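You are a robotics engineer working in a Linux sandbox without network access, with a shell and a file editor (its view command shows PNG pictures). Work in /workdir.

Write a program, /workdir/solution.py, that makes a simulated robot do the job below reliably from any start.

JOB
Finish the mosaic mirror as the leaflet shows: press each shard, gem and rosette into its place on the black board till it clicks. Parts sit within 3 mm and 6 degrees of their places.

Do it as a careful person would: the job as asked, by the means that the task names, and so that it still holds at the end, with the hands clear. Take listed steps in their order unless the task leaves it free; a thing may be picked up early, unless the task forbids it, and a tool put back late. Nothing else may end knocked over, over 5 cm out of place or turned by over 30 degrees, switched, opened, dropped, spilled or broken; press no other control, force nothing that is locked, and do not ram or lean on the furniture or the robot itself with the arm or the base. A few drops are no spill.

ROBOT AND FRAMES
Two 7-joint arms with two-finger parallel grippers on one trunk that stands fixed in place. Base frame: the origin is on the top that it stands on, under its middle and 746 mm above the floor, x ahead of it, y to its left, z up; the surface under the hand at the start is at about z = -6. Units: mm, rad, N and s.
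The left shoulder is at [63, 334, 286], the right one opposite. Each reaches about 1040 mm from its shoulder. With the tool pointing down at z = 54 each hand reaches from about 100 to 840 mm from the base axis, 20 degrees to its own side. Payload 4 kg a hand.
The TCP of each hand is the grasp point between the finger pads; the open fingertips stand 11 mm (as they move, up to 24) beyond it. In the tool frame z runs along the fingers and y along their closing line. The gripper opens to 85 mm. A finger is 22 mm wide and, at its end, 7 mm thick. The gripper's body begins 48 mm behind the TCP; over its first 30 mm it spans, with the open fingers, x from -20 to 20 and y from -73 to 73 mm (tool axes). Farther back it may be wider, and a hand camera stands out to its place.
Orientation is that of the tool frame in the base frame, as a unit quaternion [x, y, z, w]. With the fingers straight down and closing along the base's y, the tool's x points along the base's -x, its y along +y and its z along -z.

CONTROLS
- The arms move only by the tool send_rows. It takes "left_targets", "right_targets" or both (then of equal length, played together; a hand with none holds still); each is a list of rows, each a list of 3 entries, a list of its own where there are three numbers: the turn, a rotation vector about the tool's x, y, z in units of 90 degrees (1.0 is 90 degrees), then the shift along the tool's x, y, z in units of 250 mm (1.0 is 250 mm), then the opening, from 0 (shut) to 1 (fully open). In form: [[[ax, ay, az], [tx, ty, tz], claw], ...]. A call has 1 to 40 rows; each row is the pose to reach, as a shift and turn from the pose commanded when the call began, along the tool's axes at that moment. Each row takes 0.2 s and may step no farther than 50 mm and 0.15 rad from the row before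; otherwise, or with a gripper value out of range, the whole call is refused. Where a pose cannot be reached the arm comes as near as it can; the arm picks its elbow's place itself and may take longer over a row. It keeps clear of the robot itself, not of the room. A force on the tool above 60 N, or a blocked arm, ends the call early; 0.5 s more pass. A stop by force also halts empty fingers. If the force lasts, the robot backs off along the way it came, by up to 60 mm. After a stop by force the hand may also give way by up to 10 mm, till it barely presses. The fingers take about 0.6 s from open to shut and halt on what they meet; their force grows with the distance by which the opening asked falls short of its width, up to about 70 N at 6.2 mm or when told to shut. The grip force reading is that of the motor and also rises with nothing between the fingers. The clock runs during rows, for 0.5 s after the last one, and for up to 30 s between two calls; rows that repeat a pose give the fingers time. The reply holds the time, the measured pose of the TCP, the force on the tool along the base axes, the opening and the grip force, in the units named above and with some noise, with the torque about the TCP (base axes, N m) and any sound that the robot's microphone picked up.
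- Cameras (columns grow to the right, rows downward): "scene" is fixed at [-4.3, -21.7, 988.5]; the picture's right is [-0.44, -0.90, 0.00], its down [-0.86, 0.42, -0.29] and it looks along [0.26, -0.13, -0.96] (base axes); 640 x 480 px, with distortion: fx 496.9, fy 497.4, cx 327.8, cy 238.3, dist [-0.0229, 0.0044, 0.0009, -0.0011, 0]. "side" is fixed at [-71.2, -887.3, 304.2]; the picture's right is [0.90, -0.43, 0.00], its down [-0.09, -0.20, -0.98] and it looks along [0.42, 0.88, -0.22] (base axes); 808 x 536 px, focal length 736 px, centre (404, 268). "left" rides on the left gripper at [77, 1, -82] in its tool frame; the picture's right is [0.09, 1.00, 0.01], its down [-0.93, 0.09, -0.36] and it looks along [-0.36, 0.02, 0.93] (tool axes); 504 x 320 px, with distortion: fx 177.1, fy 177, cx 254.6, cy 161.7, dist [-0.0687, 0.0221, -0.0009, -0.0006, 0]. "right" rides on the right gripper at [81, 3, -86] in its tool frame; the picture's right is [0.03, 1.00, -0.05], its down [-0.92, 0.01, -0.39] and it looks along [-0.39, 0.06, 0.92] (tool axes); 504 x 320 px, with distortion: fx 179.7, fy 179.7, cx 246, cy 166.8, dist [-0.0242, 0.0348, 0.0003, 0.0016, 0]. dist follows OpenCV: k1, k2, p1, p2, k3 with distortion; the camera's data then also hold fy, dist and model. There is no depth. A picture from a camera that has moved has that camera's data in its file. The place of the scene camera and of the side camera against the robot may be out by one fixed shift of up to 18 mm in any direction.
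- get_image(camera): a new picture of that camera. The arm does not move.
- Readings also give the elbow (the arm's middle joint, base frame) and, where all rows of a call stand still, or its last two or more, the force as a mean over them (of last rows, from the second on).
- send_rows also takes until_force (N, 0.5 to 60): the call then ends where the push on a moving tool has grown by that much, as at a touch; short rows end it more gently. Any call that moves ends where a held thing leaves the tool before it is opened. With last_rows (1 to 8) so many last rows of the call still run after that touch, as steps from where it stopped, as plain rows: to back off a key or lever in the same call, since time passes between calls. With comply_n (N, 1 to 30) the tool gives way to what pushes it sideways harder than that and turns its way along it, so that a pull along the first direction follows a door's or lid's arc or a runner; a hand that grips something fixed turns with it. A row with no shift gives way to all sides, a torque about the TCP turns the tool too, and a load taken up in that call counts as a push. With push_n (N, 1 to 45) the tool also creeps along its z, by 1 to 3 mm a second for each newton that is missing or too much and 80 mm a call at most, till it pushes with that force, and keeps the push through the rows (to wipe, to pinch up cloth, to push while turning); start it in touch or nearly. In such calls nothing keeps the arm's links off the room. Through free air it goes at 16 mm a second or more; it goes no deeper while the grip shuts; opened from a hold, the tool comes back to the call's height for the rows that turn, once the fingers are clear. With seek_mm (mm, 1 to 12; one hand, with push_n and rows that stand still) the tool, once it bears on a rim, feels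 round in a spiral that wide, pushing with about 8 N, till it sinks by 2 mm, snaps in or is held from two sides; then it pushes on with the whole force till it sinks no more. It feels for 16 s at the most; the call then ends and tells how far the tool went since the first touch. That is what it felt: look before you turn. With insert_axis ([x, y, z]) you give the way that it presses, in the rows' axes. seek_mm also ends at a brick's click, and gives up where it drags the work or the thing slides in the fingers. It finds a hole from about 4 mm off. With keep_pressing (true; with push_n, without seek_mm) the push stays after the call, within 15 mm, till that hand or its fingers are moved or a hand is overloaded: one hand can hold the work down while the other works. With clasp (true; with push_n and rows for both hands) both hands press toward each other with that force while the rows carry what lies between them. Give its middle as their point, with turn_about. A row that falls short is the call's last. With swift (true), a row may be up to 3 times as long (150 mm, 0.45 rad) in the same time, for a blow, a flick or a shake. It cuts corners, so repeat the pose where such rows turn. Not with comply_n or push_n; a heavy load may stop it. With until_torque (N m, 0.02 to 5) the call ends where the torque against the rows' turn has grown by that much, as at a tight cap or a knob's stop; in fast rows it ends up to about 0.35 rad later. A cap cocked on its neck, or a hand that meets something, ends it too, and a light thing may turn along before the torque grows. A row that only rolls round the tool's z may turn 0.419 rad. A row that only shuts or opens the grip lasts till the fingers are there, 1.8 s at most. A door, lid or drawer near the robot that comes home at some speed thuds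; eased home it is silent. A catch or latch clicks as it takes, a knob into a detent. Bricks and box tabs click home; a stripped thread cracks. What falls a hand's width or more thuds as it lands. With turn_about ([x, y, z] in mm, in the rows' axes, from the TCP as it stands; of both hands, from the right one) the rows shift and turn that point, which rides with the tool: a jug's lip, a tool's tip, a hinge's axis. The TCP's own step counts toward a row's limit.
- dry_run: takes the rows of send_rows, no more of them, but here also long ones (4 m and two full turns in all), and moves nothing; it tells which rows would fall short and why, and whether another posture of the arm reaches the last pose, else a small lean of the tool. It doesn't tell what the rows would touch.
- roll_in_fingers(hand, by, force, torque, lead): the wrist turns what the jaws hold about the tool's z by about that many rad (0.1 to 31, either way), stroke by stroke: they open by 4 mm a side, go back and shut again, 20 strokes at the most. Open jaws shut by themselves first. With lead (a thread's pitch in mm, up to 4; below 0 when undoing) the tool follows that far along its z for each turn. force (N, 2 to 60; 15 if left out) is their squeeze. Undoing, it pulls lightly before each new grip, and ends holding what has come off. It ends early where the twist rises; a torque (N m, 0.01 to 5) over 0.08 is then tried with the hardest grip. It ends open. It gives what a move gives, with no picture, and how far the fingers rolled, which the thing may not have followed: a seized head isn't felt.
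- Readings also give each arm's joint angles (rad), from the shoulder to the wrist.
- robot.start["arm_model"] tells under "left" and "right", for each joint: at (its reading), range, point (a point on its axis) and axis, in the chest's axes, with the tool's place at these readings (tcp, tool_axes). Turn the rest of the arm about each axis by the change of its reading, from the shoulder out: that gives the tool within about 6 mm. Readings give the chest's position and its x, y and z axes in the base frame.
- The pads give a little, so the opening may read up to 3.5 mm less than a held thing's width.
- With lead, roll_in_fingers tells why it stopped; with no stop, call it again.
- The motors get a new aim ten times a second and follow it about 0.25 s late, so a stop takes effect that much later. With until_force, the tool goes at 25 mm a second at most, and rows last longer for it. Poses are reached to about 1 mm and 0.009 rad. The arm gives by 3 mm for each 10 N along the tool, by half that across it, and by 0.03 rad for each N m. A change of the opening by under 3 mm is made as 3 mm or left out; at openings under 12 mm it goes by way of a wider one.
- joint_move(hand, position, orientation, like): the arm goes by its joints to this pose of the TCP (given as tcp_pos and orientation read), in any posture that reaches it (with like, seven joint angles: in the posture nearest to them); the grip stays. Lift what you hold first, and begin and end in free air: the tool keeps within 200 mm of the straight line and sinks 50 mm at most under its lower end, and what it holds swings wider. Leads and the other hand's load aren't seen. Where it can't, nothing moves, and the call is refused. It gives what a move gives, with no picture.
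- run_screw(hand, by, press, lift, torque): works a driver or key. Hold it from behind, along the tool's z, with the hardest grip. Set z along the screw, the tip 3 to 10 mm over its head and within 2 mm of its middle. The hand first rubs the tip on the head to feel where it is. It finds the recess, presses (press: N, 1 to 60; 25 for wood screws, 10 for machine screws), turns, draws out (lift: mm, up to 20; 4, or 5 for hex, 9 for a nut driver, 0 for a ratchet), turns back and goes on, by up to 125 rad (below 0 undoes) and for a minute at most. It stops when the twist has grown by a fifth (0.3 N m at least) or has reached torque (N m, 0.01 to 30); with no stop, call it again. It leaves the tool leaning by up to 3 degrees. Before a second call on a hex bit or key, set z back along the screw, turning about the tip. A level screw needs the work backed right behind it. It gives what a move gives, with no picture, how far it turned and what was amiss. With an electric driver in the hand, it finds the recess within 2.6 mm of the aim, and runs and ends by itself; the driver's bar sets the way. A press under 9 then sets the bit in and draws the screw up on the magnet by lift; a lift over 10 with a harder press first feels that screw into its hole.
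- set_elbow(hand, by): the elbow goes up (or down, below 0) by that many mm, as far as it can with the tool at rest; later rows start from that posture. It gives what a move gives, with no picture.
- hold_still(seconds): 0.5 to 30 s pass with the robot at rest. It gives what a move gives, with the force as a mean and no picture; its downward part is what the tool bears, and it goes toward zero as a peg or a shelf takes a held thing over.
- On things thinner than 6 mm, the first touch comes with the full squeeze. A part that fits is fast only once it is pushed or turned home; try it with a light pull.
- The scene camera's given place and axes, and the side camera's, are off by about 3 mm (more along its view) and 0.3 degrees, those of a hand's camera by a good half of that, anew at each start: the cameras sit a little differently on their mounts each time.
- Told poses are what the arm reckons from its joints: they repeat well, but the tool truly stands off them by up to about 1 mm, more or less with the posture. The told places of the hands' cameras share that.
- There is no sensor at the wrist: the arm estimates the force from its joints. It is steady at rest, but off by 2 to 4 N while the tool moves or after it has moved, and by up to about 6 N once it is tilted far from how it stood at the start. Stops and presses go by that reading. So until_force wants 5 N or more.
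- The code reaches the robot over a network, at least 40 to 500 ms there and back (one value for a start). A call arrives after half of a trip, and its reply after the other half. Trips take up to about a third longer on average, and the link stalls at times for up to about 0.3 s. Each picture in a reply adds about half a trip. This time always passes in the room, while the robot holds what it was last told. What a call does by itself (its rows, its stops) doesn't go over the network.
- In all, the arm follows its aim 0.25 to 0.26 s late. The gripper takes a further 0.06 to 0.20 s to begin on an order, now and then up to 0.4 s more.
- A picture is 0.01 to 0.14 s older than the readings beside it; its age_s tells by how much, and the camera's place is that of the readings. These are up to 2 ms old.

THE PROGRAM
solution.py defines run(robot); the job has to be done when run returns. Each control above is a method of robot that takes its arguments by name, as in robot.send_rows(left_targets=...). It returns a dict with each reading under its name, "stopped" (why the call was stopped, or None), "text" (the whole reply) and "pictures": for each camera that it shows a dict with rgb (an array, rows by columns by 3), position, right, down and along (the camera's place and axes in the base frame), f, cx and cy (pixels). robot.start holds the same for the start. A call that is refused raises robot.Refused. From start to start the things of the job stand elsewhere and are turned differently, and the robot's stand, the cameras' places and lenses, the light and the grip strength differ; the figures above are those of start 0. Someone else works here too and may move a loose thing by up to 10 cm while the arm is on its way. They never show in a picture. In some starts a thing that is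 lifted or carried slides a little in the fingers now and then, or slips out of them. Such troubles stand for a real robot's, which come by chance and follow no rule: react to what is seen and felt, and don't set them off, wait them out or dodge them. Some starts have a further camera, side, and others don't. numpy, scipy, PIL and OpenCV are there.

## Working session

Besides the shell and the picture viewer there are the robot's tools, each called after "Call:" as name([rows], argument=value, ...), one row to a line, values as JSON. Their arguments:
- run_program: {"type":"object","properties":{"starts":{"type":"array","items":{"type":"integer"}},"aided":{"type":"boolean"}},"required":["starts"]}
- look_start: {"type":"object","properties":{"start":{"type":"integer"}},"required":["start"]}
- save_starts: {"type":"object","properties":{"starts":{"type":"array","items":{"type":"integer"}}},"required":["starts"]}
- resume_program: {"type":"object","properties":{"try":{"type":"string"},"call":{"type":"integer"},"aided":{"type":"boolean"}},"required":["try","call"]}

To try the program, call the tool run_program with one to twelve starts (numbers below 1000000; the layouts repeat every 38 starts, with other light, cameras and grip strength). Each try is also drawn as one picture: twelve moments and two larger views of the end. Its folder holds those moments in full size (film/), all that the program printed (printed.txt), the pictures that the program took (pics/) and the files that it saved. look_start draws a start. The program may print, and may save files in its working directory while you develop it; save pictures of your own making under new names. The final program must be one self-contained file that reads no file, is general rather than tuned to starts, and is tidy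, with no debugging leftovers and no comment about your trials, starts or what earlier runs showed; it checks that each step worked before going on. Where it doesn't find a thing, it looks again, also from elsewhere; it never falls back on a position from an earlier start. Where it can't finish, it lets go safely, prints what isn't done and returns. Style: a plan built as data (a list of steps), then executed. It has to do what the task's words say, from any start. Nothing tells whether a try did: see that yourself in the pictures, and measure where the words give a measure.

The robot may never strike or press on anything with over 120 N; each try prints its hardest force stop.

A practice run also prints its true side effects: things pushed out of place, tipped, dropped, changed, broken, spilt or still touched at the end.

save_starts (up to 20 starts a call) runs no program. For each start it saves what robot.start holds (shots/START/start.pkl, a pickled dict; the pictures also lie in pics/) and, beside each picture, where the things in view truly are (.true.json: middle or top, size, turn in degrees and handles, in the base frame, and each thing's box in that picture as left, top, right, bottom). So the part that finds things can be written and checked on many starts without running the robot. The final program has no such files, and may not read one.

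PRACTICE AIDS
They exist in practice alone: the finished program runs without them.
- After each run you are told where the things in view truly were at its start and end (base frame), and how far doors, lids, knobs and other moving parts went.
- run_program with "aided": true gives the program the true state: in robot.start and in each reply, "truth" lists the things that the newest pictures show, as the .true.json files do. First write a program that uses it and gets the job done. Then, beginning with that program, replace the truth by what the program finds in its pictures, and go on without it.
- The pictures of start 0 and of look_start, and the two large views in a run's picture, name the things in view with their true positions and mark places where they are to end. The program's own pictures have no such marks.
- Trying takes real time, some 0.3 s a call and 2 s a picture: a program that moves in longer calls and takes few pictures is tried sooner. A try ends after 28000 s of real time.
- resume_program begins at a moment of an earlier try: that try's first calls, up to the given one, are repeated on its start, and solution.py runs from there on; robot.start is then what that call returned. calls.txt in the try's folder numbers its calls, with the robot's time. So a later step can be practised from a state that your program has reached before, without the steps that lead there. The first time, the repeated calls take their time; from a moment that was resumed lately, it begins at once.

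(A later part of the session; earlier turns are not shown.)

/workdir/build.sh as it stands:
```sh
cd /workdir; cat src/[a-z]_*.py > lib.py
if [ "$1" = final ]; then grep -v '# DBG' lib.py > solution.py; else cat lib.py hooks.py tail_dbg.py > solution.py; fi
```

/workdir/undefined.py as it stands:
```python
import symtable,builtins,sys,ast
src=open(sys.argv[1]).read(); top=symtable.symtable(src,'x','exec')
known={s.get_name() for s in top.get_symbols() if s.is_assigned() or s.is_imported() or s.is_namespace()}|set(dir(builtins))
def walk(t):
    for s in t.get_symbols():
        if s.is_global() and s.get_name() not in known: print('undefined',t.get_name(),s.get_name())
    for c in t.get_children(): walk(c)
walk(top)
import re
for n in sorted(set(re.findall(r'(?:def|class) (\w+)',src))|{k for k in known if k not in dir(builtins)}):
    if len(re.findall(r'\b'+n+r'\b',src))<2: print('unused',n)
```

```bash
cd /workdir; cat src/h_job.py
```

```text
# ---------------------------------------------------------------- the job

LEAFLET = [("teal", "pink", "yellow", "blue"), ("red", "green", "purple", "orange"), ("gem",) * 2, ("rosette",) * 4]

# Places to look from: along and across the row of trays, the height, and the tool's spin toward the outside.
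BOARD_STATIONS = [(0, 0, 190, 0.0), (0, 40, 90, -1.6), (0, 0, 80, 0.0), (0, -40, 90, 1.6)]
TRAY_STATIONS = [(40, 420, 280, -1.2), (70, 310, 200, 1.2), (-70, 300, 220, -0.4)]
MORE_STATIONS = [(-150, 480, 220, 0.0), (130, 330, 170, -1.5), (110, 100, 170, 1.5), (-60, 120, 170, -1.0), (0, 0, 150, 1.2)]
# Places from which to look at a part, along the tool's axes.
SIDE_STATIONS = [(-40, 135, -65), (-10, 50, -85), (-30, 15, -100), (0, 5, -150)]


class Job:
    def __init__(self, robot):
        self.robot, self.sounds, self.detours = robot, [], []
        self.arms = [Arm(robot, side, self.sounds) for side in ("left", "right")]
        self.scene = Camera((12, 12, 12, 0.005, 0.005, 0.005))
        self.bench = None

    @property
    def planner(self):
        return Planner(self.bench, self.arms)

    def obstacles(self):
        unknown = [box((-999, -999, -99), (999, 999, 275))]
        return self.planner.obstacles() if self.bench else Bench.POST + unknown

    def park(self, but=None):
        for arm in self.arms:
            if arm is not but:
                arm.park(self.obstacles())

    # -- looking

    def scene_view(self):
        picture = self.robot.get_image(camera="scene")["pictures"]["scene"]
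        return View(picture, self.scene, [solid for arm in self.arms for solid in arm.solids()])

    def tour(self, arm, stations):
        """Views from those of the stations that the arm can get to."""
        self.park(but=arm)
        views = []
        for x, y, height, spin in stations:
            point = moved(self.bench.board.row, (x, y * arm.outward, 0))
            with suppress(NoWay):
                arm.travel(arm.above(point, height, spin * arm.outward), self.obstacles(), FULL_OPENING)
                views.append(arm.look())
        return views

    def touch_board(self, arm):
        """The height of the board's face, as the fingertips feel it."""
        spots = moved(self.bench.board.sized, at_height(rectangle(224, 116), 0))
        start = min((arm.above(spot, spot[2] + tip_depth(0) + 10, 0) for spot in spots),
                    key=lambda pose: abs(length(pose[:2, 3] - arm.shoulder[:2]) - 420))
        arm.travel(shift(z=20) @ start, self.obstacles(), 0)
        arm.go(start, rest=0)
        met, height = arm.feel(shift(z=-22) @ start, 6), arm.tool[2, 3] - tip_depth(0)
        arm.go(shift(z=30) @ start, rest=0)
        if not met:
            raise Setback("the board was not felt")
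        return height

    def get_bearings(self):
        """Finds the board, and with it how each camera truly sits."""
        self.clear_away()
        cameras = [arm.camera for arm in self.arms]
        for camera in [self.scene, *cameras]:
            camera.mount[:] = 0
        scene = self.scene_view()
        rough = Board.search(scene).fitted([scene], (3, 2, 1.5), leeway=(30, 30, 1, 0.2, 0.05))
        self.bench = bench = Bench(rough)
        wide, close, heights = [], [], []
        for arm in self.arms:
            wide += self.tour(arm, TRAY_STATIONS)
            views = self.tour(arm, BOARD_STATIONS)
            board = bench.board.fitted(views[:1], (8, 6, 4, 2)).right_way_round(views[:1])
            bench.board = board.fitted(views, (6, 3, 2, 1.5), cameras=[arm.camera])
            if len(views) < 3 or min(bench.board.agreement([view]) for view in views) < 0.6:
                raise Setback("the board is not where it seemed to be")
            heights.append(self.touch_board(arm))
            wide, close = wide + views[:1], close + views
        self.park()
        scene = self.scene_view()
        if np.ptp(heights) > 2 or rough.agreement([scene]) < 0.4 or length((rough.slid([scene]).pose - rough.pose)[:3, 3]) > 2:
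            raise Setback("the board has moved")
        bench.board.pose[2, 3] = np.mean(heights)
        bench.board = bench.board.fitted(close, (4, 2, 1.5), leeway=(9, 9, 0.01, 0.1, 0.05), cameras=cameras)
        self.scene.mount[:3] = (bench.board.pose - rough.pose)[:3, 3] @ scene.told[:3, :3]
        bench.board.fitted([scene], (4, 2, 1.5), leeway=[1e-4] * 5, cameras=[self.scene])
        bench.survey([scene, *wide])
        bench.locate([scene, *wide])

    def track_board(self, views, solids=()):
        """Brings the board's pose up to date."""
        before = self.bench.board
        board = before.slid(views, solids)
        if board.agreement(views, solids) < 0.6:
            more = [] if any(view.camera is self.scene for view in views) else [self.scene_view()]
            board = find_moved_board(views + more, before, solids).slid(views, solids)
            if board.agreement(views, solids) < 0.5 and length(board.holes - before.holes).max() > 5:
                raise Setback("the board is not in sight")
        self.bench.board = board

    def look_around(self):
        """Finds everything anew, from more places if a part is missing."""
        views = []
        for stations in (BOARD_STATIONS[:1] + TRAY_STATIONS[::-1], MORE_STATIONS):
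            views += [view for arm in sorted(self.arms, key=lambda arm: arm.parked) for view in self.tour(arm, stations)]
            self.park()
            scene = self.scene_view()
            self.track_board([scene, *views])
            self.bench.survey([scene, *views])
            self.bench.locate([scene, *views])
            if len(self.bench.loose) == len(self.bench.wanted()):
                return

    def inspect(self, move):
        """Looks at a part from the side, at a stray rosette from two sides, and then from where the fingers go down."""
        arm, part, views = move.arm, move.part, []
        over, solids = self.planner.hover(move.pick, move.load), self.obstacles()
        stray = bool(part.shape.pin) and not part.is_over(self.bench.sockets)
        centred, opening = pose_of(move.pick[:3, :3], part.middle), part.shape.width + 14
        nearer = np.copysign(1, moved(inverse(centred), arm.aim[:3, 3])[1])
        for (x, y, z), side in itertools.product(SIDE_STATIONS[not stray:], (nearer, -nearer)):
            station = centred @ shift(x, side * y, z)
            if len(views) < 1 + stray and arm.can_pass(station, over, solids, opening):
                with suppress(NoWay):
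                    arm.travel(station, solids, opening)
                    views.append(arm.look())
        arm.travel(over, solids, move.opening)
        views.append(arm.look())
        if not self.bench.inspect(views, part):
            raise Setback(f"the {part.shape.kind} part is not where it was")

    # -- handling

    def choose(self, moves):
        """The first of the moves that the robot can carry out."""
        for move in moves:
            if self.planner.legs(move):
                self.park(but=move.arm)
                if move.arm.can_follow(*self.planner.legs(move)):
                    return move
        raise Setback("there is no way to take the part")

    def approach(self, offer):
        """Chooses a move from what is offered and looks closely, till the choice holds for what is seen there."""
        move = self.choose(offer())
        for _ in range(4):
            seen, over = move, self.planner.hover(move.pick, move.load)
            self.inspect(seen)
            same = (m for m in itertools.islice(offer(), 4) if m.arm is seen.arm and m.part is seen.part
                    and length(untwist(inverse(over) @ m.pick)[3:]) < 0.3)
            move = self.choose(itertools.chain(same, offer()))
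            if move.arm is seen.arm and move.part is seen.part:
                break
        return move

    def reach_down(self, move):
        if move.arm.feel(move.pick, 9) and length((move.arm.tool - move.pick)[:3, 3]) > 2:
            raise Setback("the fingers met something on their way down")

    def take(self, move):
        """Grips the part and lifts it. The pads centre it; along them it lies as the hand came down."""
        arm, over = move.arm, self.planner.hover(move.pick, move.load)
        arm.travel(over, self.obstacles(), move.opening)
        self.reach_down(move)
        move.grip = move.grip @ twist(untwist(inverse(move.pick) @ arm.tool) * (1, 0, 1, 0, 1, 0))
        arm.grip(0)
        if abs(arm.width - move.part.shape.width) > 3.5:
            arm.grip(max(move.opening, arm.width + 2 * RELEASE_GAP))
            raise Setback("the fingers did not close on the part's sides")
        arm.go(over, step=15.0)

    def aim_at_seat(self, move, seat):
        """Holds the part over its seat, sees how both truly lie, and corrects the move."""
        arm, shape, planner = move.arm, move.part.shape, self.planner
        for _ in range(3):
            over = planner.hover(move.place, move.load)
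            arm.travel(over, planner.obstacles(move.part), load=move.load)
            if arm.width < shape.width - 5:
                raise Setback("the part has slipped out")
            view = arm.look()
            held = fit_held(view, shape, arm.tool @ inverse(move.grip), arm.tool)
            print("held", round(held.score, 2), untwist(move.grip @ inverse(arm.tool) @ held.pose) * [1, 1, 1, 57, 57, 57])  # DBG
            move.grip = inverse(held.pose) @ arm.tool
            self.track_board([view], [held.solid] + [part.solid for part in self.bench.loose if part is not move.part])
            move.goal = self.bench.board.pose @ seat
            change = untwist(inverse(over) @ planner.hover(move.place, move.load))
            if length(change[:3]) < 10 and length(change[3:]) < 0.15:
                return

    def let_go(self, move):
        move.arm.grip(move.part.shape.width + 2 * RELEASE_GAP)
        move.part.pose, move.part.pressed = move.goal, False
        move.arm.go(shift(z=35) @ move.arm.aim)

    def insert(self, move):
        """Takes the part to its seat and presses it in, unless it stays too high to be in it."""
        arm, shape, seat = move.arm, move.part.shape, inverse(self.bench.board.pose) @ move.goal
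        self.take(move)
        for width in (4, 7, 10):
            self.aim_at_seat(move, seat)
            arm.follow(through([arm.aim] + [shift(z=z) @ move.place for z in (21, 8 + shape.pin)], 10.0))
            idle = arm.force
            arm.feel(shift(z=-8) @ move.place, 6)
            print("contact", untwist(inverse(move.goal) @ arm.tool @ inverse(move.grip))[:3], arm.clicked)  # DBG
            if shape.pin and not arm.clicked and (arm.tool - move.place)[2, 3] > 3:
                arm.seek(width)
                print("sought", untwist(inverse(move.goal) @ arm.tool @ inverse(move.grip))[:3], arm.clicked)  # DBG
            if arm.clicked or (arm.tool - move.place)[2, 3] < 6.5:
                arm.press(idle, GRIPPED_PUSH)
                break
        self.let_go(move)

    def touch(self, move):
        """Rests the shut fingertips on the part, and gives the force that was read in free air."""
        arm = move.arm
        arm.travel(self.planner.hover(move.pick, move.load), self.obstacles(), 0)
        arm.go(shift(z=10) @ move.pick)
        idle = arm.force
        if not arm.feel(shift(z=-10) @ move.pick, 5):
            raise Setback("the part was not felt")
        return idle

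    def press_from_above(self, move):
        move.arm.press(self.touch(move), HARDEST_PUSH)
        move.part.pressed = True
        move.arm.go(shift(z=35) @ move.arm.aim, move.part.shape.width + 14)

    def lay_down(self, move):
        """Puts the part where it can be taken better."""
        arm = move.arm
        self.take(move)
        arm.travel(self.planner.hover(move.place, move.load), self.planner.obstacles(move.part), load=move.load)
        arm.feel(shift(z=-6) @ move.place, 6)
        self.let_go(move)

    def drag(self, move):
        arm = move.arm
        self.touch(move)
        arm.wipe(move.place @ inverse(move.pick) @ arm.aim)
        move.part.pose = move.goal
        arm.go(shift(z=30) @ arm.aim)

    def push(self, move):
        arm = move.arm
        arm.travel(self.planner.hover(move.pick, move.load), self.obstacles(), 0)
        self.reach_down(move)
        way = (move.place - move.pick)[:3, 3]
        arm.feel(shift(*PUSH_GAP * unit(way)) @ move.place, 12)
        move.part.pose = move.goal
        arm.follow([shift(*-PUSH_GAP * unit(way)) @ arm.aim, self.planner.hover(arm.aim, move.load)])

    def sits(self, move, seat):
        """Looks whether the part that the arm has just left is in its seat."""
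        bench, shape, view = self.bench, move.part.shape, move.arm.look()
        self.track_board([view], [part.solid for part in bench.loose])
        place = bench.board.pose @ seat
        fits = [fit_part([view], shape, place, (give, give, 0.05, 1e-3, 1e-3, give / 100), solids=bench.board.mosaic())
                for give in (0.15, 2.0)]
        seen = best_of(fit for fit in fits if shape.alike(fit.pose, place, 3.0, np.radians(6)))
        seen.score -= 0.2 * colour_miss(shape.kind, view, outline_in(view, shape, seen.pose))
        print("seated", round(seen.score, 2), untwist(inverse(place) @ seen.pose)[[0, 1, 5]] * [1, 1, 57], bench.board.pose[:2, 3], round(yaw_of(bench.board.pose) * 57.3, 1))  # DBG
        return seen.score > 0.3

    def fit(self, kind, number):
        """Brings a part of this kind into its seat with this number, till it has clicked and is seen to sit there."""
        bench, shape = self.bench, self.bench.shapes[kind]
        actions = {"fit": self.insert, "press": self.press_from_above, "lay": self.lay_down, "drag": self.drag, "push": self.push}
        seat = shape.seats[number]
        for _ in range(7):
            parts = [part for part in bench.loose if part.shape is shape]
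            if not parts:
                raise Setback(f"no {kind} part is in sight")
            move = self.approach(lambda: self.planner.moves(parts, bench.board.pose @ seat, self.detours))
            print("==", kind, move.action, move.arm.side, move.part.middle, f"s{move.part.score:.2f} tilt{tilt_of(move.part.pose):.2f} lean{np.arccos(-move.grip[2, 2]):.2f} c{move.cost:.1f}")  # DBG
            if move.action not in ("fit", "press"):
                self.detours.append(move.action)
            actions[move.action](move)
            if move.arm.clicked and move.part in parts and self.sits(move, seat):
                bench.loose.remove(move.part)
                bench.board.seated.append((shape, seat))
                self.sounds.clear()
                self.detours.clear()
                return
        raise Setback("the part does not click into its seat")

    # -- the plan

    def free_hands(self):
        """Sets down whatever a hand still holds, and lifts the hands off the work."""
        for arm in self.arms:
            with suppress(Setback, self.robot.Refused):
                if arm.opening == 0 and arm.width > 8:
                    arm.feel(shift(z=-120) @ arm.aim, 6)
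                    arm.grip(arm.width + 2 * RELEASE_GAP)
                if arm.aim[2, 3] < 90:
                    arm.go(shift(z=95 - arm.aim[2, 3]) @ arm.aim)

    def clear_away(self):
        self.free_hands()
        for arm in self.arms:
            with suppress(Setback, self.robot.Refused):
                arm.park(self.obstacles())
        self.park()

    def carry_out(self, step):
        """Tries a step several times, with a fresh look after each setback. Tells whether it worked."""
        for attempt in range(step.tries):
            try:
                if attempt and step.looks_again:
                    self.look_around()
                step.action(self, *step.arguments)
                return True
            except Exception as trouble:
                print(f"{step.name}: {trouble}")
                isinstance(trouble, Setback) or print("TRACE", "back", __import__("traceback").format_exc())  # DBG
                self.free_hands()
        return False


@dataclass
class Step:
    name: str
    action: object
    arguments: tuple = ()
    tries: int = 4
    looks_again: bool = False


def build_plan():
    plan = [Step("find the board and the parts", Job.get_bearings)]
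    for kinds in LEAFLET:
        for k, kind in enumerate(kinds):
            number = kinds[:k].count(kind)
            name = f"the {kind} shard" if kind in SHARDS else f"{kind} {number + 1}"
            plan.append(Step(f"press in {name}", Job.fit, (kind, number), tries=10, looks_again=True))
    return plan + [Step("move the hands clear", Job.clear_away)]


def run(robot):
    job, plan = Job(robot), build_plan()
    for k, step in enumerate(plan):
        if not job.carry_out(step):
            with suppress(Setback, robot.Refused):
                job.clear_away()
            print("Not done:", "; ".join(step.name for step in plan[k:]))
            return
    print("The mosaic mirror is finished.")
```

```bash
cd /workdir; cat src/e_room.py; cat src/f_arm.py
```

```text
# ---------------------------------------------------------------- the things around the board

TUB_HEIGHT, CLOTH_HEIGHT, LAMP_HEIGHT = 98.0, 130.0, 320.0
LEAFLET_WIDTH, LEAFLET_LEAN = 420.0, np.radians(62)


def stepped(image, cells, axis):
    return np.roll(image, -cells, axis)


def edginess(colours, _, axis):
    colours = cv2.blur(colours, (1, 7) if axis else (7, 1))
    return np.tanh(contrast(stepped(colours, 1, axis) - stepped(colours, -1, axis), colours) / 0.08)


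def ridginess(colours, _, axis):
    light = np.log(cv2.blur(colours.mean(-1), (1, 7) if axis else (7, 1)) + 10)
    return np.tanh(np.maximum(light - np.maximum(stepped(light, 4, axis), stepped(light, -4, axis)), 0) / 0.1)


def paper_edge(colours, seen, axis):
    blue = np.log(cv2.blur(colours[..., 2], (3, 3)) + 10)
    paper = np.clip((blue - np.percentile(blue[seen], 35) - 0.1) / 0.35, 0, 1)
    return np.tanh(np.maximum(stepped(blue, 2, axis) - stepped(blue, -2, axis), 0) / 0.25) * stepped(paper, 3, axis)


def find_moved_board(views, board, solids):
    """The board, found by its outline around where it was."""
    grid = Plan2D((-340, -340), (340, 340), 2.0, board.pose)
    _, pose = grid.best_place(views, sides(rectangle(*BOARD_SIZE[:2]) * board.scale), edginess, [0.0],
                              np.radians(np.arange(-60, 60, 1.5)), (-140, -140), (140, 140))
    return Board(pose, board.scale, board.seated).slid(views, solids)


def find_trays(views, board):
    """The poses of the trays' tops."""
    trays = []
    for side in (1, -1):
        grid = Plan2D((-340, -300), (400, 300), 2.0, board.row @ shift(y=side * 330))
        lines = sides(rectangle(*TRAY_SIZE[:2]) * board.scale)
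        score, pose = grid.best_place(views, lines, edginess, [TRAY_SIZE[2] * board.scale],
                                      np.radians(np.arange(-25, 25.1, 1)), (-180, -145), (240, 145))
        trays += [pose] * bool(score > 0.4)
    return trays


def find_tubs(views, board):
    """Solids over the laundry tubs, the table's ends and what stands beyond, from the rims' corners nearest to the board."""
    solids = []
    for mirror in (np.eye(4), np.diag([1, -1, 1, 1])):
        grid = Plan2D((-240, 280), (460, 740), 2.0, board.row @ mirror)
        score, pose = grid.best_place(views, [((15, 0), (240, 0)), ((0, 15), (0, 160))], ridginess, (78, 84, 90, 96),
                                      np.radians(np.arange(-6, 6.1, 1.5)), (-220, 300), (210, 570))
        pose[2, 3] = board.table
        if score > 0.25:
            solids += [placed(box((-7, -7, -50), (320, 240, TUB_HEIGHT)), pose),
                       placed(box((30, 25, -50), (300, 240, CLOTH_HEIGHT)), pose),
                       placed(box((-400, 180, -50), (500, 600, 4)), pose),
                       placed(box((-200, 250, -50), (500, 600, LAMP_HEIGHT)), pose)]
    return solids


def find_leaflet(views, board):
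    """A solid over the leaflet's stand, from the lower edge of the paper."""
    half = LEAFLET_WIDTH / 2
    grid = Plan2D((60, -460), (440, 460), 2.0, board.row)
    _, pose = grid.best_place(views, [((0, -half), (0, half))], paper_edge, [1.0], np.radians(np.arange(-20, 20.1, 1)),
                              (100, -220), (380, 220))
    slope = (-np.sin(LEAFLET_LEAN), 0, np.cos(LEAFLET_LEAN), -3)
    return placed(np.vstack([slope, box((-50, -half - 12, -50), (300, half + 12, 275))]), pose)


@dataclass
class Bench:
    """What is known about the work: the board, the trays, what stands around them, and the parts."""
    POST = [prism(polygon(52, 8), -50, 140), box((0, -36, 80), (80, 36, 135)), box((-250, -40, 0), (35, 40, 1200))]
    board: Board
    shapes: dict = field(default_factory=dict)
    trays: list = field(default_factory=list)
    fixtures: list = field(default_factory=list)
    loose: list = field(default_factory=list)
    sockets: list = field(default_factory=list)  # the holes in the trays in which the rosettes stood

    def with_part(self, old, new):
        return replace(self, loose=[new if part is old else part for part in self.loose])

    def survey(self, views):
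        """Finds the trays, the tubs and the leaflet. The trays tell how each camera shows grey."""
        self.shapes = self.shapes or {kind: Shape(kind, self.board.scale) for kind in [*HUES, "gem"]}
        self.trays = find_trays(views, self.board)
        self.fixtures = find_tubs(views, self.board) + [find_leaflet(views, self.board)]
        patch = at_height(np.mgrid[-100:101:20, -80:81:20].reshape(2, -1).T, 0)
        points = np.vstack([moved(tray, patch) for tray in self.trays or [self.board.pose]])
        for camera in {view.camera for view in views}:
            colours = np.vstack([view.colours(view.project(points)[None])[0][view.sees(points, self.fixtures)]
                                 for view in views if view.camera is camera])
            if len(colours) > 30:
                camera.grey = np.median((colours + 1) / (colours.mean(1, keepdims=True) + 1), 0)

    def supports(self):
        """The solids that parts may lie on."""
        tray = prism(rectangle(*TRAY_SIZE[:2]) * self.board.scale, -50, 0)
        table = np.array([(0, 0, 1, -self.board.table)])
        return [table] + [placed(tray, pose) for pose in self.trays] + self.board.solids()

    def solids(self, without=None):
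        return self.supports() + [part.solid for part in self.loose if part is not without] + self.fixtures + self.POST

    def level(self, points):
        """The height of the supports under these points."""
        return np.max([np.where(gap_to(solid[:-2], points) <= 0, -solid[-1, 3], self.board.table)
                       for solid in self.supports()[1:]], 0)

    def wanted(self):
        """The shapes of all parts that are not yet in the board."""
        return [shape for shape in self.shapes.values()
                for _ in range(len(shape.seats) - sum(done is shape for done, _ in self.board.seated))]

    def settled(self, shape, pose, nudge):
        """How a part that is about at this pose would come to rest, with its weight nudged to one side."""
        for _ in range(3):
            points, centre = moved(pose, shape.skin), moved(pose, shape.middle)
            x, y = (points[:, :2] - centre[:2] - nudge).T
            drop, *lean = linprog([1, 0, 0], np.column_stack([-np.ones(len(x)), -y, x]), points[:, 2] - self.level(points),
                                  bounds=[(None, None), (-0.3, 0.3), (-0.3, 0.3)]).x
            pose = shift(*centre) @ shift(z=drop) @ turn(*lean) @ shift(*-centre) @ pose
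            if length(lean) < 0.02:
                break
        return pose

    def views_of(self, views, shape, pose, share):
        return [view for view in views if view.sees(moved(pose, shape.skin), self.fixtures).mean() > share]

    def fit_tile(self, views, shape, pose, reaches):
        """Fits a shard or a gem to the views: lying flat, or in each way in which it could lean there."""
        def fit(start, give, reaches=(2.5, 1.5, 1)):
            return fit_part(views, shape, start, (20, 20, 12 * give, give, give, 0.5), reaches)

        rough = fit(pose, 0.01, reaches).pose
        levels = self.level(moved(rough, shape.skin))
        uneven = np.ptp(levels) > 2
        rests = [shift(*rough[:2, 3], levels.max()) @ turn(z=yaw_of(rough))]
        options = [fit(rests[0], 1e-4)]
        options[0].score -= 0.15 * (self.level(options[0].middle + at_height(5 * SPOKES, 0)).max() < levels.max() - 4)
        for nudge in 7 * SPOKES[::4] if uneven else [np.zeros(2)]:
            rest = self.settled(shape, rough, nudge)
            if not any(shape.alike(rest, other, 5, 0.08) for other in rests):
                rests.append(rest)
                rest = self.settled(shape, fit(rest, 0.002).pose, nudge) if uneven else rest
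                options.append(fit(rest, 0.01 if tilt_of(rest) > 0.02 else 1e-4))
                options[-1].score -= 0.04 * (tilt_of(rest) > 0.02)
        if 0.3 < best_of(options).score < 0.65:
            options.append(fit(fit(rough, 0.1, reaches).pose, 0.1))
            options[-1].score -= 0.2
        return best_of(options)

    def fit_rosette(self, views, shape, pose, reaches):
        """Fits a rosette to the views: with its pin in a hole, or in each way in which it could lie outside of one."""
        def fit(rest, yaw, level):
            start = shift(*rough.middle[:2], level) @ turn(z=yaw) @ shift(-moved(rest, shape.middle)[0]) @ rest
            return fit_part(views, shape, start, (20, 20, 1e-3, 1e-4, 1e-4, 0.01 + 0.3 * abs(rest[2, 0])), (2.5, 1.5, 1))

        rough = fit_part(views, shape, pose, (20, 20, 0.5, 1e-4, 1e-4, 0.01), reaches)
        level = self.level(rough.middle)
        at_hole = len(self.sockets) < len(shape.seats) or rough.is_over([*self.sockets, *self.board.holes])
        sunk = fit(np.eye(4), yaw_of(pose), level)
        if rough.score < 0.25 or at_hole and sunk.score > 0.8:
            return sunk
        options = [fit(rest, yaw, level) for rest in shape.rests
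                   for yaw in yaw_of(level_axes(pose)) + np.arange(8 if abs(rest[2, 2]) < 0.99 else 1) * np.pi / 4]
        for option in sorted(options, key=lambda option: -option.score)[:3]:
            leeway = (20, 20, 5, 1e-4, 1e-4 + 0.05 * abs(option.pose[2, 0]), 0.1)
            options.append(fit_part(views, shape, option.pose, leeway, axes=level_axes(option.pose)))
            options[-1].score -= 0.08
        lying = best_of(options)
        return sunk if sunk.score - lying.score > (-0.1 if at_hole else 0.15) else lying

    def refit(self, views, shape, pose, reaches=(4, 2.5), share=0.6):
        """Fits a loose part that is about at this pose to the nearest views that show this share of it."""
        views = sorted(self.views_of(views, shape, pose, share), key=lambda view: length(view.eye - pose[:3, 3]))[:4]
        if not views:
            return Sighting(shape, pose)
        best = (self.fit_rosette if shape.pin else self.fit_tile)(views, shape, pose, reaches)
        best.score -= 0.3 * np.median([colour_miss(shape.kind, view, outline_in(view, shape, best.pose)) for view in views])
        return best

    def inspect(self, views, part):
        """Fits a part to close views, also turned by quarters, and tells whether it is still there."""
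        shape, away = part.shape, unit((part.middle - views[-1].eye) * (1, 1, 0))
        share = 0.6 if self.views_of(views, shape, part.pose, 0.65) else 0.25
        options = [self.refit(views, shape, shift(*by * away) @ part.pose, (2,), share) for by in (0, -3, 3)]
        best = best_of(options + [self.refit(views, shape, part.pose, (7, 4, 2.5), share)])
        if shape.pin and not best.toppled:
            best.pose = best.pose @ turn(z=petal_angle(views, best))
        if not shape.pin and shape.radius < 36:
            turns = [shift(*shape.middle) @ turn(z=k * np.pi / 2) @ shift(*-shape.middle) for k in (1, 2, 3)]
            best = best_of([best] + [self.refit(views, shape, best.pose @ quarter) for quarter in turns
                                     if not shape.alike(quarter, np.eye(4), 1, 0.1)])
        if best.score > 0.45:
            part.pose, part.score = best.pose, best.score
        return best.score > 0.45

    def guesses(self, views, shapes):
        """Shapes and poses that may explain the blobs in the views: a few for each place."""
        found = []
        for view in views:
            for hull in blobs(view, self.board.table + 16, self.fixtures):
                place = view.on_level(hull.mean(0), self.board.table + 18)[0]
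                if any(gap_to(solid, place) < 0 for solid in self.board.mosaic()):
                    continue
                for shape in shapes:
                    unlike = colour_miss(shape.kind, view, hull)
                    if unlike < 1.2:
                        found += [(miss + unlike + 0.5 * (rest[2, 3] > 0), shape, pose)
                                  for rest in [np.eye(4)] + shape.rests[1:3]
                                  for miss, pose in matches(view, hull, shape, shift(z=self.level(place)) @ rest)]
        kept = []
        for _, shape, pose in sorted(found, key=lambda entry: entry[0]):
            near = [(other, at) for other, at in kept if length(at[:2, 3] - pose[:2, 3]) < 18]
            same = [at for other, at in near if other is shape]
            if len(near) < 6 and not (shape.pin and len(same) > 1) and not any(shape.alike(at, pose, 5, 0.3) for at in same):
                kept.append((shape, pose))
        return kept

    def locate(self, views):
        """Finds the loose parts anew. Those that were known and are out of these views are kept."""
        wanted = self.wanted()
        sightings = [self.refit(views, part.shape, part.pose) if self.views_of(views, part.shape, part.pose, 0.9)
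                     else Sighting(part.shape, part.pose, min(part.score, 0.55)) for part in self.loose]
        sightings += [self.refit(views, shape, pose) for shape, pose in self.guesses(views, set(wanted))]
        places = []
        for sighting in sorted(sightings, key=lambda s: -s.score):
            if sighting.score > 0.4:
                place = next((place for place in places if gap_to(sighting.solid, place[0].middle) < 6), None)
                places.append([sighting]) if place is None else place.append(sighting)
        table = [[next((s for s in place if s.shape is shape), None) for shape in wanted] for place in places]
        scores = np.reshape([[s.score - 0.35 if s else 0 for s in row] for row in table], (len(places), len(wanted)))
        self.loose = [table[i][j] for i, j in zip(*linear_sum_assignment(scores, maximize=True)) if table[i][j]]
        if len(self.sockets) < len(Board.HOLES):
            self.sockets = [part.pose[:3, 3] for part in self.loose if part.shape.pin]


# ---------------------------------------------------------------- the arms

DOWN = turn(y=np.pi)
WRIST = (0.0, 0.0, -309.5)
NEAREST_WRIST, FARTHEST_WRIST, MOST_LEAN = 252.0, 718.0, 0.95
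LOWEST_ELBOW, PARK_BEARING = 365.0, 0.7
GRIPPED_PUSH, HARDEST_PUSH = 50.0, 56.0


class Setback(Exception):
    """A step did not work out; it may be tried again."""


class NoWay(Setback):
    """An arm has no free way to a pose, and has not moved."""


def between(start, end, step=45.0):
    """Poses from just after the start to the end, near enough together to be rows."""
    motion = untwist(inverse(start) @ end)
    count = int(max(1, np.ceil(length(motion[:3]) / step), np.ceil(length(motion[3:]) / 0.14)))
    return [start @ twist(motion * k / count) for k in range(1, count + 1)]


def through(poses, step=45.0):
    return [pose for a, b in zip(poses, poses[1:]) for pose in between(a, b, step)]


def surface_points(low, high, spacing):
    axes = [np.linspace(a, b, int(np.ceil((b - a) / spacing)) + 1) for a, b in zip(low, high)]
    points = np.array(list(itertools.product(*axes)))
    return points[np.sum(np.isclose(points, low) | np.isclose(points, high), 1) >= 2]


class Arm:
    """One arm with its gripper and its camera. It adds the clicks and pops that it hears to a list of sounds."""

    def __init__(self, robot, side, sounds):
        self.robot, self.side, self.sounds = robot, side, sounds
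        start, model = robot.start, robot.start["arm_model"][side]
        chest = pose_of(np.transpose(start["chest axes"]), start["chest position"])
        self.rest, self.limits = np.array(model["at"]), np.transpose(model["range"])
        self.pivots, self.axes = moved(chest, model["point"]), np.array(model["axis"]) @ chest[:3, :3].T
        self.rest_tool = chest @ pose_of(np.transpose(model["tool_axes"]), model["tcp"])
        self.shoulder = np.array([*self.pivots[0, :2], self.pivots[1, 2]])
        self.outward = np.sign(self.shoulder[1])
        self.read(start)
        self.aim, self.opening = self.tool, FULL_OPENING
        self.camera = Camera((3, 3, 3, 0.004, 0.004, 0.004))
        self.bracket = inverse(self.tool) @ View(start["pictures"][side], self.camera).told
        self.hulls, self.parked = {}, False
        self.column = [placed(prism(polygon(radius, 12), low, high), shift(*self.shoulder[:2]))
                       for radius, low, high in ((52, -50, 130), (63, 130, 335), (80, 335, 760))]

    def read(self, reply):
        value = lambda name: np.array(reply[f"{self.side}_{name}"], float)
        self.tool = pose_of(Rotation.from_quat(value("orientation")).as_matrix(), value("tcp_pos"))
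        self.joints, self.force, self.width = value("joint angles"), value("contact_force"), float(value("grip_width"))

    @property
    def clicked(self):
        return bool(self.sounds) and self.sounds[-1] != "pop"

    # -- kinematics

    def forward(self, joints):
        """The tool's pose, and the joints' places and axes."""
        chain, pivots, axes = np.eye(4), np.zeros((7, 3)), np.zeros((7, 3))
        for k, angle in enumerate(joints - self.rest):
            pivots[k], axes[k] = moved(chain, self.pivots[k]), chain[:3, :3] @ self.axes[k]
            step = turn(*self.axes[k] * angle)
            step[:3, 3] = self.pivots[k] - step[:3, :3] @ self.pivots[k]
            chain = chain @ step
        return chain @ self.rest_tool, pivots, axes

    def joints_along(self, joints, poses):
        """The joint angles after following these poses with the least motion, or None if the arm can't.

        The elbow has to stay above what stands on and beside the table.
        """
        low, high = np.minimum(self.limits[0] + 0.02, joints), np.maximum(self.limits[1] - 0.02, joints)
        lowest = min(self.forward(joints)[1][3, 2] - 5, LOWEST_ELBOW)
        for pose in poses:
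            before = joints
            for _ in range(8):
                tool, pivots, axes = self.forward(joints)
                spin = cv2.Rodrigues(pose[:3, :3] @ tool[:3, :3].T)[0][:, 0]
                miss = np.concatenate([(pose[:3, 3] - tool[:3, 3]) / 300, spin])
                if length(miss) < 0.004:
                    break
                slopes = np.hstack([np.cross(axes, tool[:3, 3] - pivots) / 300, axes])
                joints = np.clip(joints + slopes @ np.linalg.solve(slopes.T @ slopes + 1e-4 * np.eye(6), miss), low, high)
            else:
                return None
            if np.abs(joints - before).max() > 0.6 or pivots[3, 2] < lowest:
                return None
        return joints

    def strain(self, tools):
        """How awkward these poses are: 0 for an easy one, infinite for one out of range."""
        wrists = tools[..., :3, :3] @ WRIST + tools[..., :3, 3] - self.shoulder
        reach, lean = length(wrists), np.arccos(np.clip(-tools[..., 2, 2], -1, 1))
        spin = wrapped(np.arctan2(tools[..., 0, 1], -tools[..., 1, 1]) - np.arctan2(wrists[..., 1], wrists[..., 0]))
        strain = 2 * lean + 0.1 * np.abs(spin) + np.maximum(np.abs(spin) - 2.2, 0) * 3
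        strain += np.maximum(285 - reach, 0) / 30 + np.maximum(reach - 660, 0) / 40
        return np.where((reach > NEAREST_WRIST) & (reach < FARTHEST_WRIST) & (lean < MOST_LEAN + 0.05), strain, np.inf)

    def stance(self, tool):
        """A pose as the arm sees it: the wrist's bearing and distance, and the tool's height, lean and spin."""
        wrist = moved(tool, WRIST) - self.shoulder
        bearing = np.arctan2(wrist[1], wrist[0])
        upright = turn(z=-bearing) @ tool @ turn(x=np.pi)
        lean = unit(np.cross((0, 0, 1), upright[:3, 2])) * tilt_of(upright)
        return np.array([bearing, length(wrist[:2]), tool[2, 3], lean[0], lean[1], yaw_of(turn(*-lean) @ upright)])

    def from_stance(self, stance):
        bearing, distance, height, lean_x, lean_y, spin = stance
        wrist = shift(*self.shoulder) @ turn(z=bearing) @ shift(distance)
        tool = wrist @ turn(lean_x, lean_y) @ turn(z=spin) @ turn(x=np.pi) @ shift(z=-WRIST[2])
        return shift(z=height - tool[2, 3]) @ tool

    def above(self, point, height, spin):
        """The upright pose at this height over a point, or as near to that as is easy for the arm."""
        away = point[:2] - self.shoulder[:2]
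        rise = height - WRIST[2] - self.shoulder[2]
        distance = np.clip(length(away), 270 if height < 150 else 215, np.sqrt(690 ** 2 - rise ** 2))
        return self.from_stance([np.arctan2(away[1], away[0]), distance, height, 0, 0, spin])

    def sweeps(self, start, end):
        """Ways to swing round the shoulder from one pose to another: one for each sense of the tool's spin."""
        a, b = self.stance(start), self.stance(end)
        for extra in (0, -2 * np.pi * np.sign(b[5] - a[5])):
            change = b - a + (0, 0, 0, 0, 0, extra)
            if abs(change[5]) > 6.0:
                continue
            fine = [self.from_stance(a + change * k / 8) for k in range(9)]
            steps = np.array([untwist(inverse(p) @ q) for p, q in zip(fine, fine[1:])])
            count = int(8 * max(length(steps[:, :3]).max() / 44, length(steps[:, 3:]).max() / 0.135)) + 1
            yield [self.from_stance(a + change * k / count) for k in range(1, count + 1)]

    def hull(self, opening):
        """Points on the hand, in the tool's frame: those of the fingertips, and those of all that is behind them."""
        opening = round(opening)
        if opening not in self.hulls:
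            boxes = gripper_boxes(opening)
            tips = np.vstack([surface_points(*corners, 5.5) for corners in boxes[:4]])
            rest = [surface_points(*corners, 22) for corners in boxes[4:-1]]
            rest.append(moved(self.bracket, surface_points((-14, -14, -27), (14, 14, 2), 30)))
            rest.append(surface_points((30, -46, -185), (80, 46, -145), 48))
            rest += [at_height(polygon(40 if z > -150 else 46, 10), z) for z in range(-75, -360, -40)]
            self.hulls[opening] = tips, np.vstack(rest)
        return self.hulls[opening]

    def clearance(self, tools, opening, solids, load=np.zeros((0, 3))):
        """For each of these poses, the least room between the solids and the hand with its load."""
        tips, rest = self.hull(opening)
        points = np.vstack([load, tips, rest])
        spare = np.where(np.arange(len(points)) < len(points) - len(rest), 0.0, 4.0)
        tools = np.reshape(tools, (-1, 4, 4))
        world = (points @ tools[:, :3, :3].transpose(0, 2, 1) + tools[:, None, :3, 3]).astype(np.float32)
        return np.min(gap_to_any(solids, world) - spare, axis=1)

    def routes(self, start, joints, goal, solids, opening, load=np.zeros((0, 3))):
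        """Free ways from one pose to another, the lowest first, each with the joint angles at its end.

        They rise straight up, or else forward, away from the robot's own columns.
        """
        ends = np.array([start, goal])
        room, low = np.minimum(self.clearance(ends, opening, solids, load), 4.0), ends[:, 2, 3].min()
        if room[1] < 1.0:
            return
        for ahead, height in ((0, 0), (0, 15), (0, 35), (0, 70), (0, 130), (0, 220), (35, 35), (70, 90)):
            first, last = (shift(ahead, 0, low + height - pose[2, 3]) @ pose if pose[2, 3] < low + height else pose for pose in ends)
            for sweep in self.sweeps(first, last):
                poses = through([start, first, first, *sweep, last, goal])
                fine = np.array(through([start, *poses], 16))
                needed = np.min(room - 1 + (8 - room) * length(fine[:, None, :3, 3] - ends[:, :3, 3]) / 100, 1, initial=7)
                if np.all(self.clearance(fine, opening, solids, load) > needed):
                    after = self.joints_along(joints, poses)
                    if after is not None:
                        yield poses, after

    def can_pass(self, station, goal, solids, opening):
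        """Whether the arm has room at a station, and gets there and on to the goal."""
        if self.strain(station) == np.inf or self.clearance(station, opening, solids)[0] < 6:
            return False
        return any(any(self.routes(station, joints, goal, solids, opening))
                   for _, joints in itertools.islice(self.routes(self.aim, self.joints, station, solids, opening), 1))

    def travel(self, goal, solids, opening=None, load=np.zeros((0, 3))):
        widest = max(self.width, opening or 0)
        for poses, _ in itertools.islice(self.routes(self.aim, self.joints, goal, solids, widest, load), 6):
            if self.can_follow(poses):
                return self.follow(poses, opening)
        raise NoWay(f"the {self.side} arm finds no way")

    def solids(self):
        """Boxes round the arm's links and hand, as it stands."""
        _, pivots, _ = self.forward(self.joints)
        ends = [(*self.shoulder[:2], -20), self.shoulder, pivots[3], moved(self.tool, WRIST)]
        solids = [placed(box((-46, -75, -356), (100, 75, 25)), self.tool)]
        for a, b in zip(np.array(ends), ends[1:]):
            z = unit(b - a)
            x = unit(np.cross(z, (0.6, 0.8, 0.01)))
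            solids.append(placed(prism(polygon(48, 12), -30, length(b - a) + 45), pose_of(np.array([x, np.cross(z, x), z]).T, a)))
        return solids

    # -- motion

    def rows(self, poses, opening):
        """Rows for the poses. Each rotation vector carries on from the one before, also past half a turn."""
        rows, last = [], np.zeros(3)
        for pose in poses:
            motion = untwist(inverse(self.aim) @ pose)
            last = min((motion[3:] + k * 2 * np.pi * unit(motion[3:]) for k in (0, -1)), key=lambda v: length(v - last))
            rows.append([(last / (np.pi / 2)).tolist(), (motion[:3] / 250).tolist(), float(np.clip(opening / FULL_OPENING, 0, 1))])
        return {f"{self.side}_targets": rows}

    def can_follow(self, *legs):
        """Asks the robot whether it reaches all the poses of these legs, one after the other."""
        some = [leg[k] for leg in legs for k in np.unique(np.linspace(len(leg) - 1, 0, 40 // len(legs)).round().astype(int))]
        try:
            return "every row is in reach" in self.robot.dry_run(**self.rows(some, self.opening))["text"]
        except self.robot.Refused:
            return False

    def play(self, poses, opening=None, pushing=False, **options):
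        """Sends one call of rows and gives back why it stopped early, if it did.

        Rows count from the commanded pose, the aim. That is where the tool is, unless it pushes on something.
        """
        self.opening, self.parked = self.opening if opening is None else opening, False
        reply = self.robot.send_rows(**self.rows(poses, self.opening), **options)
        self.read(reply)
        self.sounds += re.findall("snap|click|pop", str(reply.get("heard")))
        trouble = reply["stopped"] or ("out of reach" if "out of reach" in reply["text"] else None)
        self.aim = poses[-1] if pushing and not trouble else self.tool
        return trouble

    def follow(self, poses, opening=None, rest=1):
        poses = poses + poses[-1:] * rest
        for first in range(0, len(poses), 40):
            trouble = self.play(poses[first:first + 40], opening)
            if trouble:
                raise Setback(f"the {self.side} arm did not get there: {trouble}")

    def go(self, pose, opening=None, step=20.0, rest=1):
        self.follow(between(self.aim, pose, step), opening, rest)

    def feel(self, pose, force, opening=None):
        """Moves slowly toward a pose and tells whether it met something on the way."""
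        trouble = self.play(between(self.aim, pose, 4.0), opening, until_force=force)
        if trouble == "out of reach":
            raise Setback(f"the {self.side} arm cannot reach")
        return trouble is not None

    def seek(self, width):
        """Feels round for the hole that the held part's pin has just missed."""
        self.play([self.aim] * 2, push_n=12, seek_mm=width, insert_axis=(-self.aim[2, :3]).tolist())

    def wipe(self, pose):
        """Goes slowly to a pose, with a light push on what is under the fingertips."""
        self.play([self.aim] * 3 + between(self.aim, pose, 4.0), push_n=10)

    def press(self, idle, most):
        """Pushes straight down, harder and harder, till something clicks, then eases off. Idle is the reading in free air."""
        for _ in range(10):
            push = self.force - idle
            if self.clicked or push[2] > most - 2:
                break
            deeper = shift(*np.clip(push[:2] / 8, -1.5, 1.5), -min((most - push[2]) / 3.5 + 0.5, 10))
            if self.play(between(self.aim, deeper @ self.aim, 3.0) + [deeper @ self.aim], pushing=True):
                break
        self.go(self.tool, step=8.0)

    def park(self, solids):
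        """Goes up and out of the other arm's and the scene camera's way, with the elbow straight over the shoulder."""
        if not self.parked:
            pose = self.from_stance([self.outward * PARK_BEARING, 262, 450, 0, 0, 0])
            try:
                self.travel(pose, solids, FULL_OPENING)
            except NoWay:
                self.play(between(self.aim, self.above(self.tool[:3, 3], 400, self.stance(self.tool)[5])))
                if self.tool[2, 3] < 350:
                    raise
            if abs(wrapped(self.joints[2])) > 0.25 or length((self.tool - pose)[:3, 3]) > 20:
                like = [-PARK_BEARING, -0.12, 0, self.joints[3], 0, self.joints[5], 0]
                self.read(self.robot.joint_move(hand=self.side, position=pose[:3, 3].tolist(), like=like,
                                                orientation=Rotation.from_matrix(pose[:3, :3]).as_quat().tolist()))
            self.aim, self.parked = self.tool, True

    def grip(self, opening):
        self.follow([self.aim], opening, rest=0)

    def look(self):
        picture = self.robot.get_image(camera=self.side)["pictures"][self.side]
        return View(picture, self.camera, [placed(box(*b), self.tool) for b in gripper_boxes(min(self.width, FULL_OPENING))])
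```

```bash
cd /workdir; sh build.sh; python undefined.py lib.py; cat hooks.py | head -50; cat tail_dbg.py
```

```text
def install_hooks(G, count, events):
    memo = {}

    def snap(o):
        n = type(o).__name__
        if n == "Shape":
            return {"@": n, "kind": o.kind, "scale": o.scale}
        if n == "Arm":
            return {"@": n, **{k: snap(v) for k, v in vars(o).items() if k not in ("robot", "hulls")}, "hulls": {}}
        if n in ("View", "Camera", "Board", "Bench", "Sighting", "Move"):
            d = {k: snap(v) for k, v in vars(o).items() if k != "rgb"}
            if n == "View":
                d["rgb"] = memo.setdefault(id(o.rgb), (o.rgb, o.rgb.astype(np.uint8)))[1]
            return {"@": n, **d}
        if isinstance(o, (list, tuple)):
            return type(o)(map(snap, o))
        if isinstance(o, dict):
            return {k: snap(v) for k, v in o.items()}
        return o.copy() if isinstance(o, np.ndarray) else o if isinstance(o, (int, float, str, bool, np.generic)) else None

    def hook(owner, name):
        f = getattr(G[owner], name) if owner else G[name]

        def g(*a, **k):
            state = lambda: snap([{"bench": x.bench, "arms": x.arms} if type(x).__name__ in ("Job", "Planner") else x for x in a])
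            e = {"n": count(), "name": name, "args": state()}
            events.append(e)
            r = f(*a, **k)
            e["after"], e["result"] = state(), snap(r)
            return r
        setattr(G[owner], name, g) if owner else G.__setitem__(name, g)
    for owner, name in (("Bench", "inspect"), ("Bench", "locate"), ("Job", "track_board"), ("Planner", "moves"), ("", "fit_held")):
        hook(owner, name)


np.set_printoptions(precision=1, suppress=True, linewidth=200)
_run = run


def run(robot):
    import builtins, pickle, time, traceback
    calls, out, real = [], open("log.txt", "w"), builtins.print

    def log(*a):
        real(f"[{len(calls)}]", *a, file=out, flush=True)
        if len(a) < 3 and isinstance(a[0], str) and " " in a[0]:
            real(f"[{len(calls)}]", " ".join(map(str, a))[:150])
    globals()["print"] = log

    class Spy:
        start, Refused = robot.start, robot.Refused

        def __getattr__(self, name):
            def call(**k):
                try:
                    r = getattr(robot, name)(**k)
                except robot.Refused as e:
                    calls.append((name, k, str(e))); log("REFUSED", name, str(e)[:200]); raise
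                calls.append((name, k, {a: b for a, b in r.items() if a != "truth"}))
                if r.get("heard") and name != "dry_run":
                    side = "left" if "left_targets" in k else "right"
                    log("heard", r["heard"], r.get(side + "_contact_force"))
                if name == "dry_run" and "every row" not in r["text"]:
                    log("dry", "-", r["text"][:170].replace("\n", " "))
                return r
            return call
    t, events = time.process_time(), []
    install_hooks(globals(), lambda: len(calls), events)
    try:
        _run(Spy())
    finally:
        log("cpu", round(time.process_time() - t), "s")
        pickle.dump((robot.start, calls), open("calls.pkl", "wb"))
        pickle.dump(events, open("events.pkl", "wb"))
```

Call:
run_program(starts=[539058,167484])

```text
start 539058: the program ran to its end; ended at 978 s after 590 calls; force stops 0; side effects: none; picture: runs/022_start539058/film.png
truly, at the start (base frame, mm): black mirror board middle [329.0, -63.0, 9.0], turned -99.0 degrees; blue shard middle [319.0, -297.0, 20.0], turned -20.0 degrees; yellow shard middle [207.0, 199.0, 15.0], turned -16.0 degrees; pink shard middle [291.0, -385.0, 20.0], turned -44.0 degrees; teal shard middle [184.0, -392.0, 20.0], turned 86.0 degrees; orange shard middle [182.0, -310.0, 20.0], turned -5.0 degrees; purple shard middle [502.0, 208.0, 20.0], turned 69.0 degrees; green shard middle [382.0, 280.0, 20.0], turned 99.0 degrees; red shard middle [252.0, 298.0, 20.0], turned -46.0 degrees; white gem middle [402.0, 172.0, 20.0], turned 22.0 degrees; white gem middle [401.0, -341.0, 20.0], turned -159.0 degrees; gold rosette middle [499.0, 266.0, 15.0], turned -77.0 degrees; gold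 rosette middle [410.0, -274.0, 15.0], turned -32.0 degrees; gold rosette middle [473.0, 113.0, 15.0], turned 133.0 degrees; gold rosette middle [386.0, -428.0, 15.0], turned -30.0 degrees; purple t-shirt middle [371.0, -602.0, 39.0], its own corners (two of the hem, then the upper outer ends) [[388.0, -523.0, 5.0], [394.0, -601.0, 5.0], [271.0, -604.0, 4.0], [453.0, -554.0, 6.0]], the middle of its top edge [305.0, -684.0, 5.0], 17% lying open
truly, at the end (base frame, mm): black mirror board middle [330.0, -63.0, 9.0], turned -99.0 degrees; blue shard middle [364.0, -121.0, 22.0], turned -99.0 degrees; yellow shard middle [391.0, -71.0, 22.0], turned -99.0 degrees; pink shard middle [377.0, -12.0, 22.0], turned -99.0 degrees; teal shard middle [330.0, 11.0, 22.0], turned -100.0 degrees; orange shard middle [271.0, 5.0, 22.0], turned -99.0 degrees; purple shard middle [246.0, -46.0, 22.0], turned -99.0 degrees; green shard middle [253.0, -102.0, 22.0], turned -99.0 degrees; red shard middle [309.0, -134.0, 22.0], turned -99.0 degrees; white gem middle [338.0, 63.0, 22.0], turned 81.0 degrees; white gem middle [299.0, -185.0, 22.0], turned -99.0 degrees; gold rosette middle [263.0, 75.0, 17.0], turned -10.0 degrees; gold rosette middle [374.0, -197.0, 17.0], turned -5.0 degrees; gold rosette middle [414.0, 51.0, 17.0], turned 111.0 degrees; gold rosette middle [223.0, -173.0, 17.0], turned -43.0 degrees; purple t-shirt middle [371.0, -602.0, 39.0], its own corners (two of the hem, then the upper outer ends) [[388.0, -523.0, 5.0], [394.0, -601.0, 5.0], [271.0, -604.0, 4.0], [453.0, -554.0, 6.0]], the middle of its top edge [305.0, -684.0, 5.0], 17% lying open
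[87] press in the teal shard: the teal part is not where it was
[122] press in the teal shard: the teal part is not where it was
[159] press in the teal shard: the teal part is not where it was
[338] press in the green shard: the green part is not where it was
[590] The mosaic mirror is finished.

start 167484: the program ran to its end; ended at 666 s after 466 calls; force stops 0; side effects: none; picture: runs/022_start167484/film.png
truly, at the start (base frame, mm): black mirror board middle [309.0, -22.0, 8.0], turned -88.0 degrees; blue shard middle [368.0, -190.0, 18.0], turned 55.0 degrees; yellow shard middle [141.0, 218.0, 6.0], turned 18.0 degrees; pink shard middle [304.0, 301.0, 18.0], turned -76.0 degrees; teal shard middle [243.0, -371.0, 18.0], turned -119.0 degrees; orange shard middle [198.0, -246.0, 18.0], turned -8.0 degrees; purple shard middle [326.0, 223.0, 18.0], turned -44.0 degrees; green shard middle [327.0, -364.0, 18.0], turned 74.0 degrees; red shard middle [181.0, 387.0, 6.0], turned -46.0 degrees; white gem middle [422.0, 246.0, 18.0], turned -46.0 degrees; white gem middle [398.0, -287.0, 18.0], turned 147.0 degrees; gold rosette middle [407.0, 328.0, 13.0], turned -158.0 degrees; gold rosette middle [423.0, -217.0, 13.0], turned -8.0 degrees; gold rosette middle [415.0, 186.0, 13.0], turned -179.0 degrees; gold rosette middle [433.0, -359.0, 13.0], turned -27.0 degrees; mirror leaflet middle [601.0, -11.0, 131.0], turned -85.0 degrees
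truly, at the end (base frame, mm): black mirror board middle [309.0, -22.0, 8.0], turned -88.0 degrees; blue shard middle [350.0, -68.0, 20.0], turned -88.0 degrees; yellow shard middle [366.0, -18.0, 20.0], turned -87.0 degrees; pink shard middle [342.0, 33.0, 20.0], turned -88.0 degrees; teal shard middle [296.0, 45.0, 20.0], turned -88.0 degrees; orange shard middle [243.0, 29.0, 20.0], turned -88.0 degrees; purple shard middle [231.0, -21.0, 20.0], turned -88.0 degrees; green shard middle [247.0, -71.0, 20.0], turned -88.0 degrees; red shard middle [302.0, -90.0, 20.0], turned -88.0 degrees; white gem middle [294.0, 93.0, 20.0], turned -88.0 degrees; white gem middle [302.0, -137.0, 20.0], turned 93.0 degrees; gold rosette middle [224.0, 90.0, 15.0], turned -153.0 degrees; gold rosette middle [373.0, -135.0, 15.0], turned 1.0 degrees; gold rosette middle [364.0, 95.0, 15.0], turned -176.0 degrees; gold rosette middle [232.0, -140.0, 15.0], turned -48.0 degrees; blue shorts middle [419.0, 508.0, 36.0], its own corners (two of the hem, then the upper outer ends) [[427.0, 554.0, 4.0], [298.0, 537.0, 4.0], [306.0, 432.0, 8.0], [456.0, 417.0, 5.0]], the middle of its top edge [345.0, 483.0, 4.0], 18% lying open
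[287] press in gem 1: the fingers did not close on the part's sides
[466] The mosaic mirror is finished.
```

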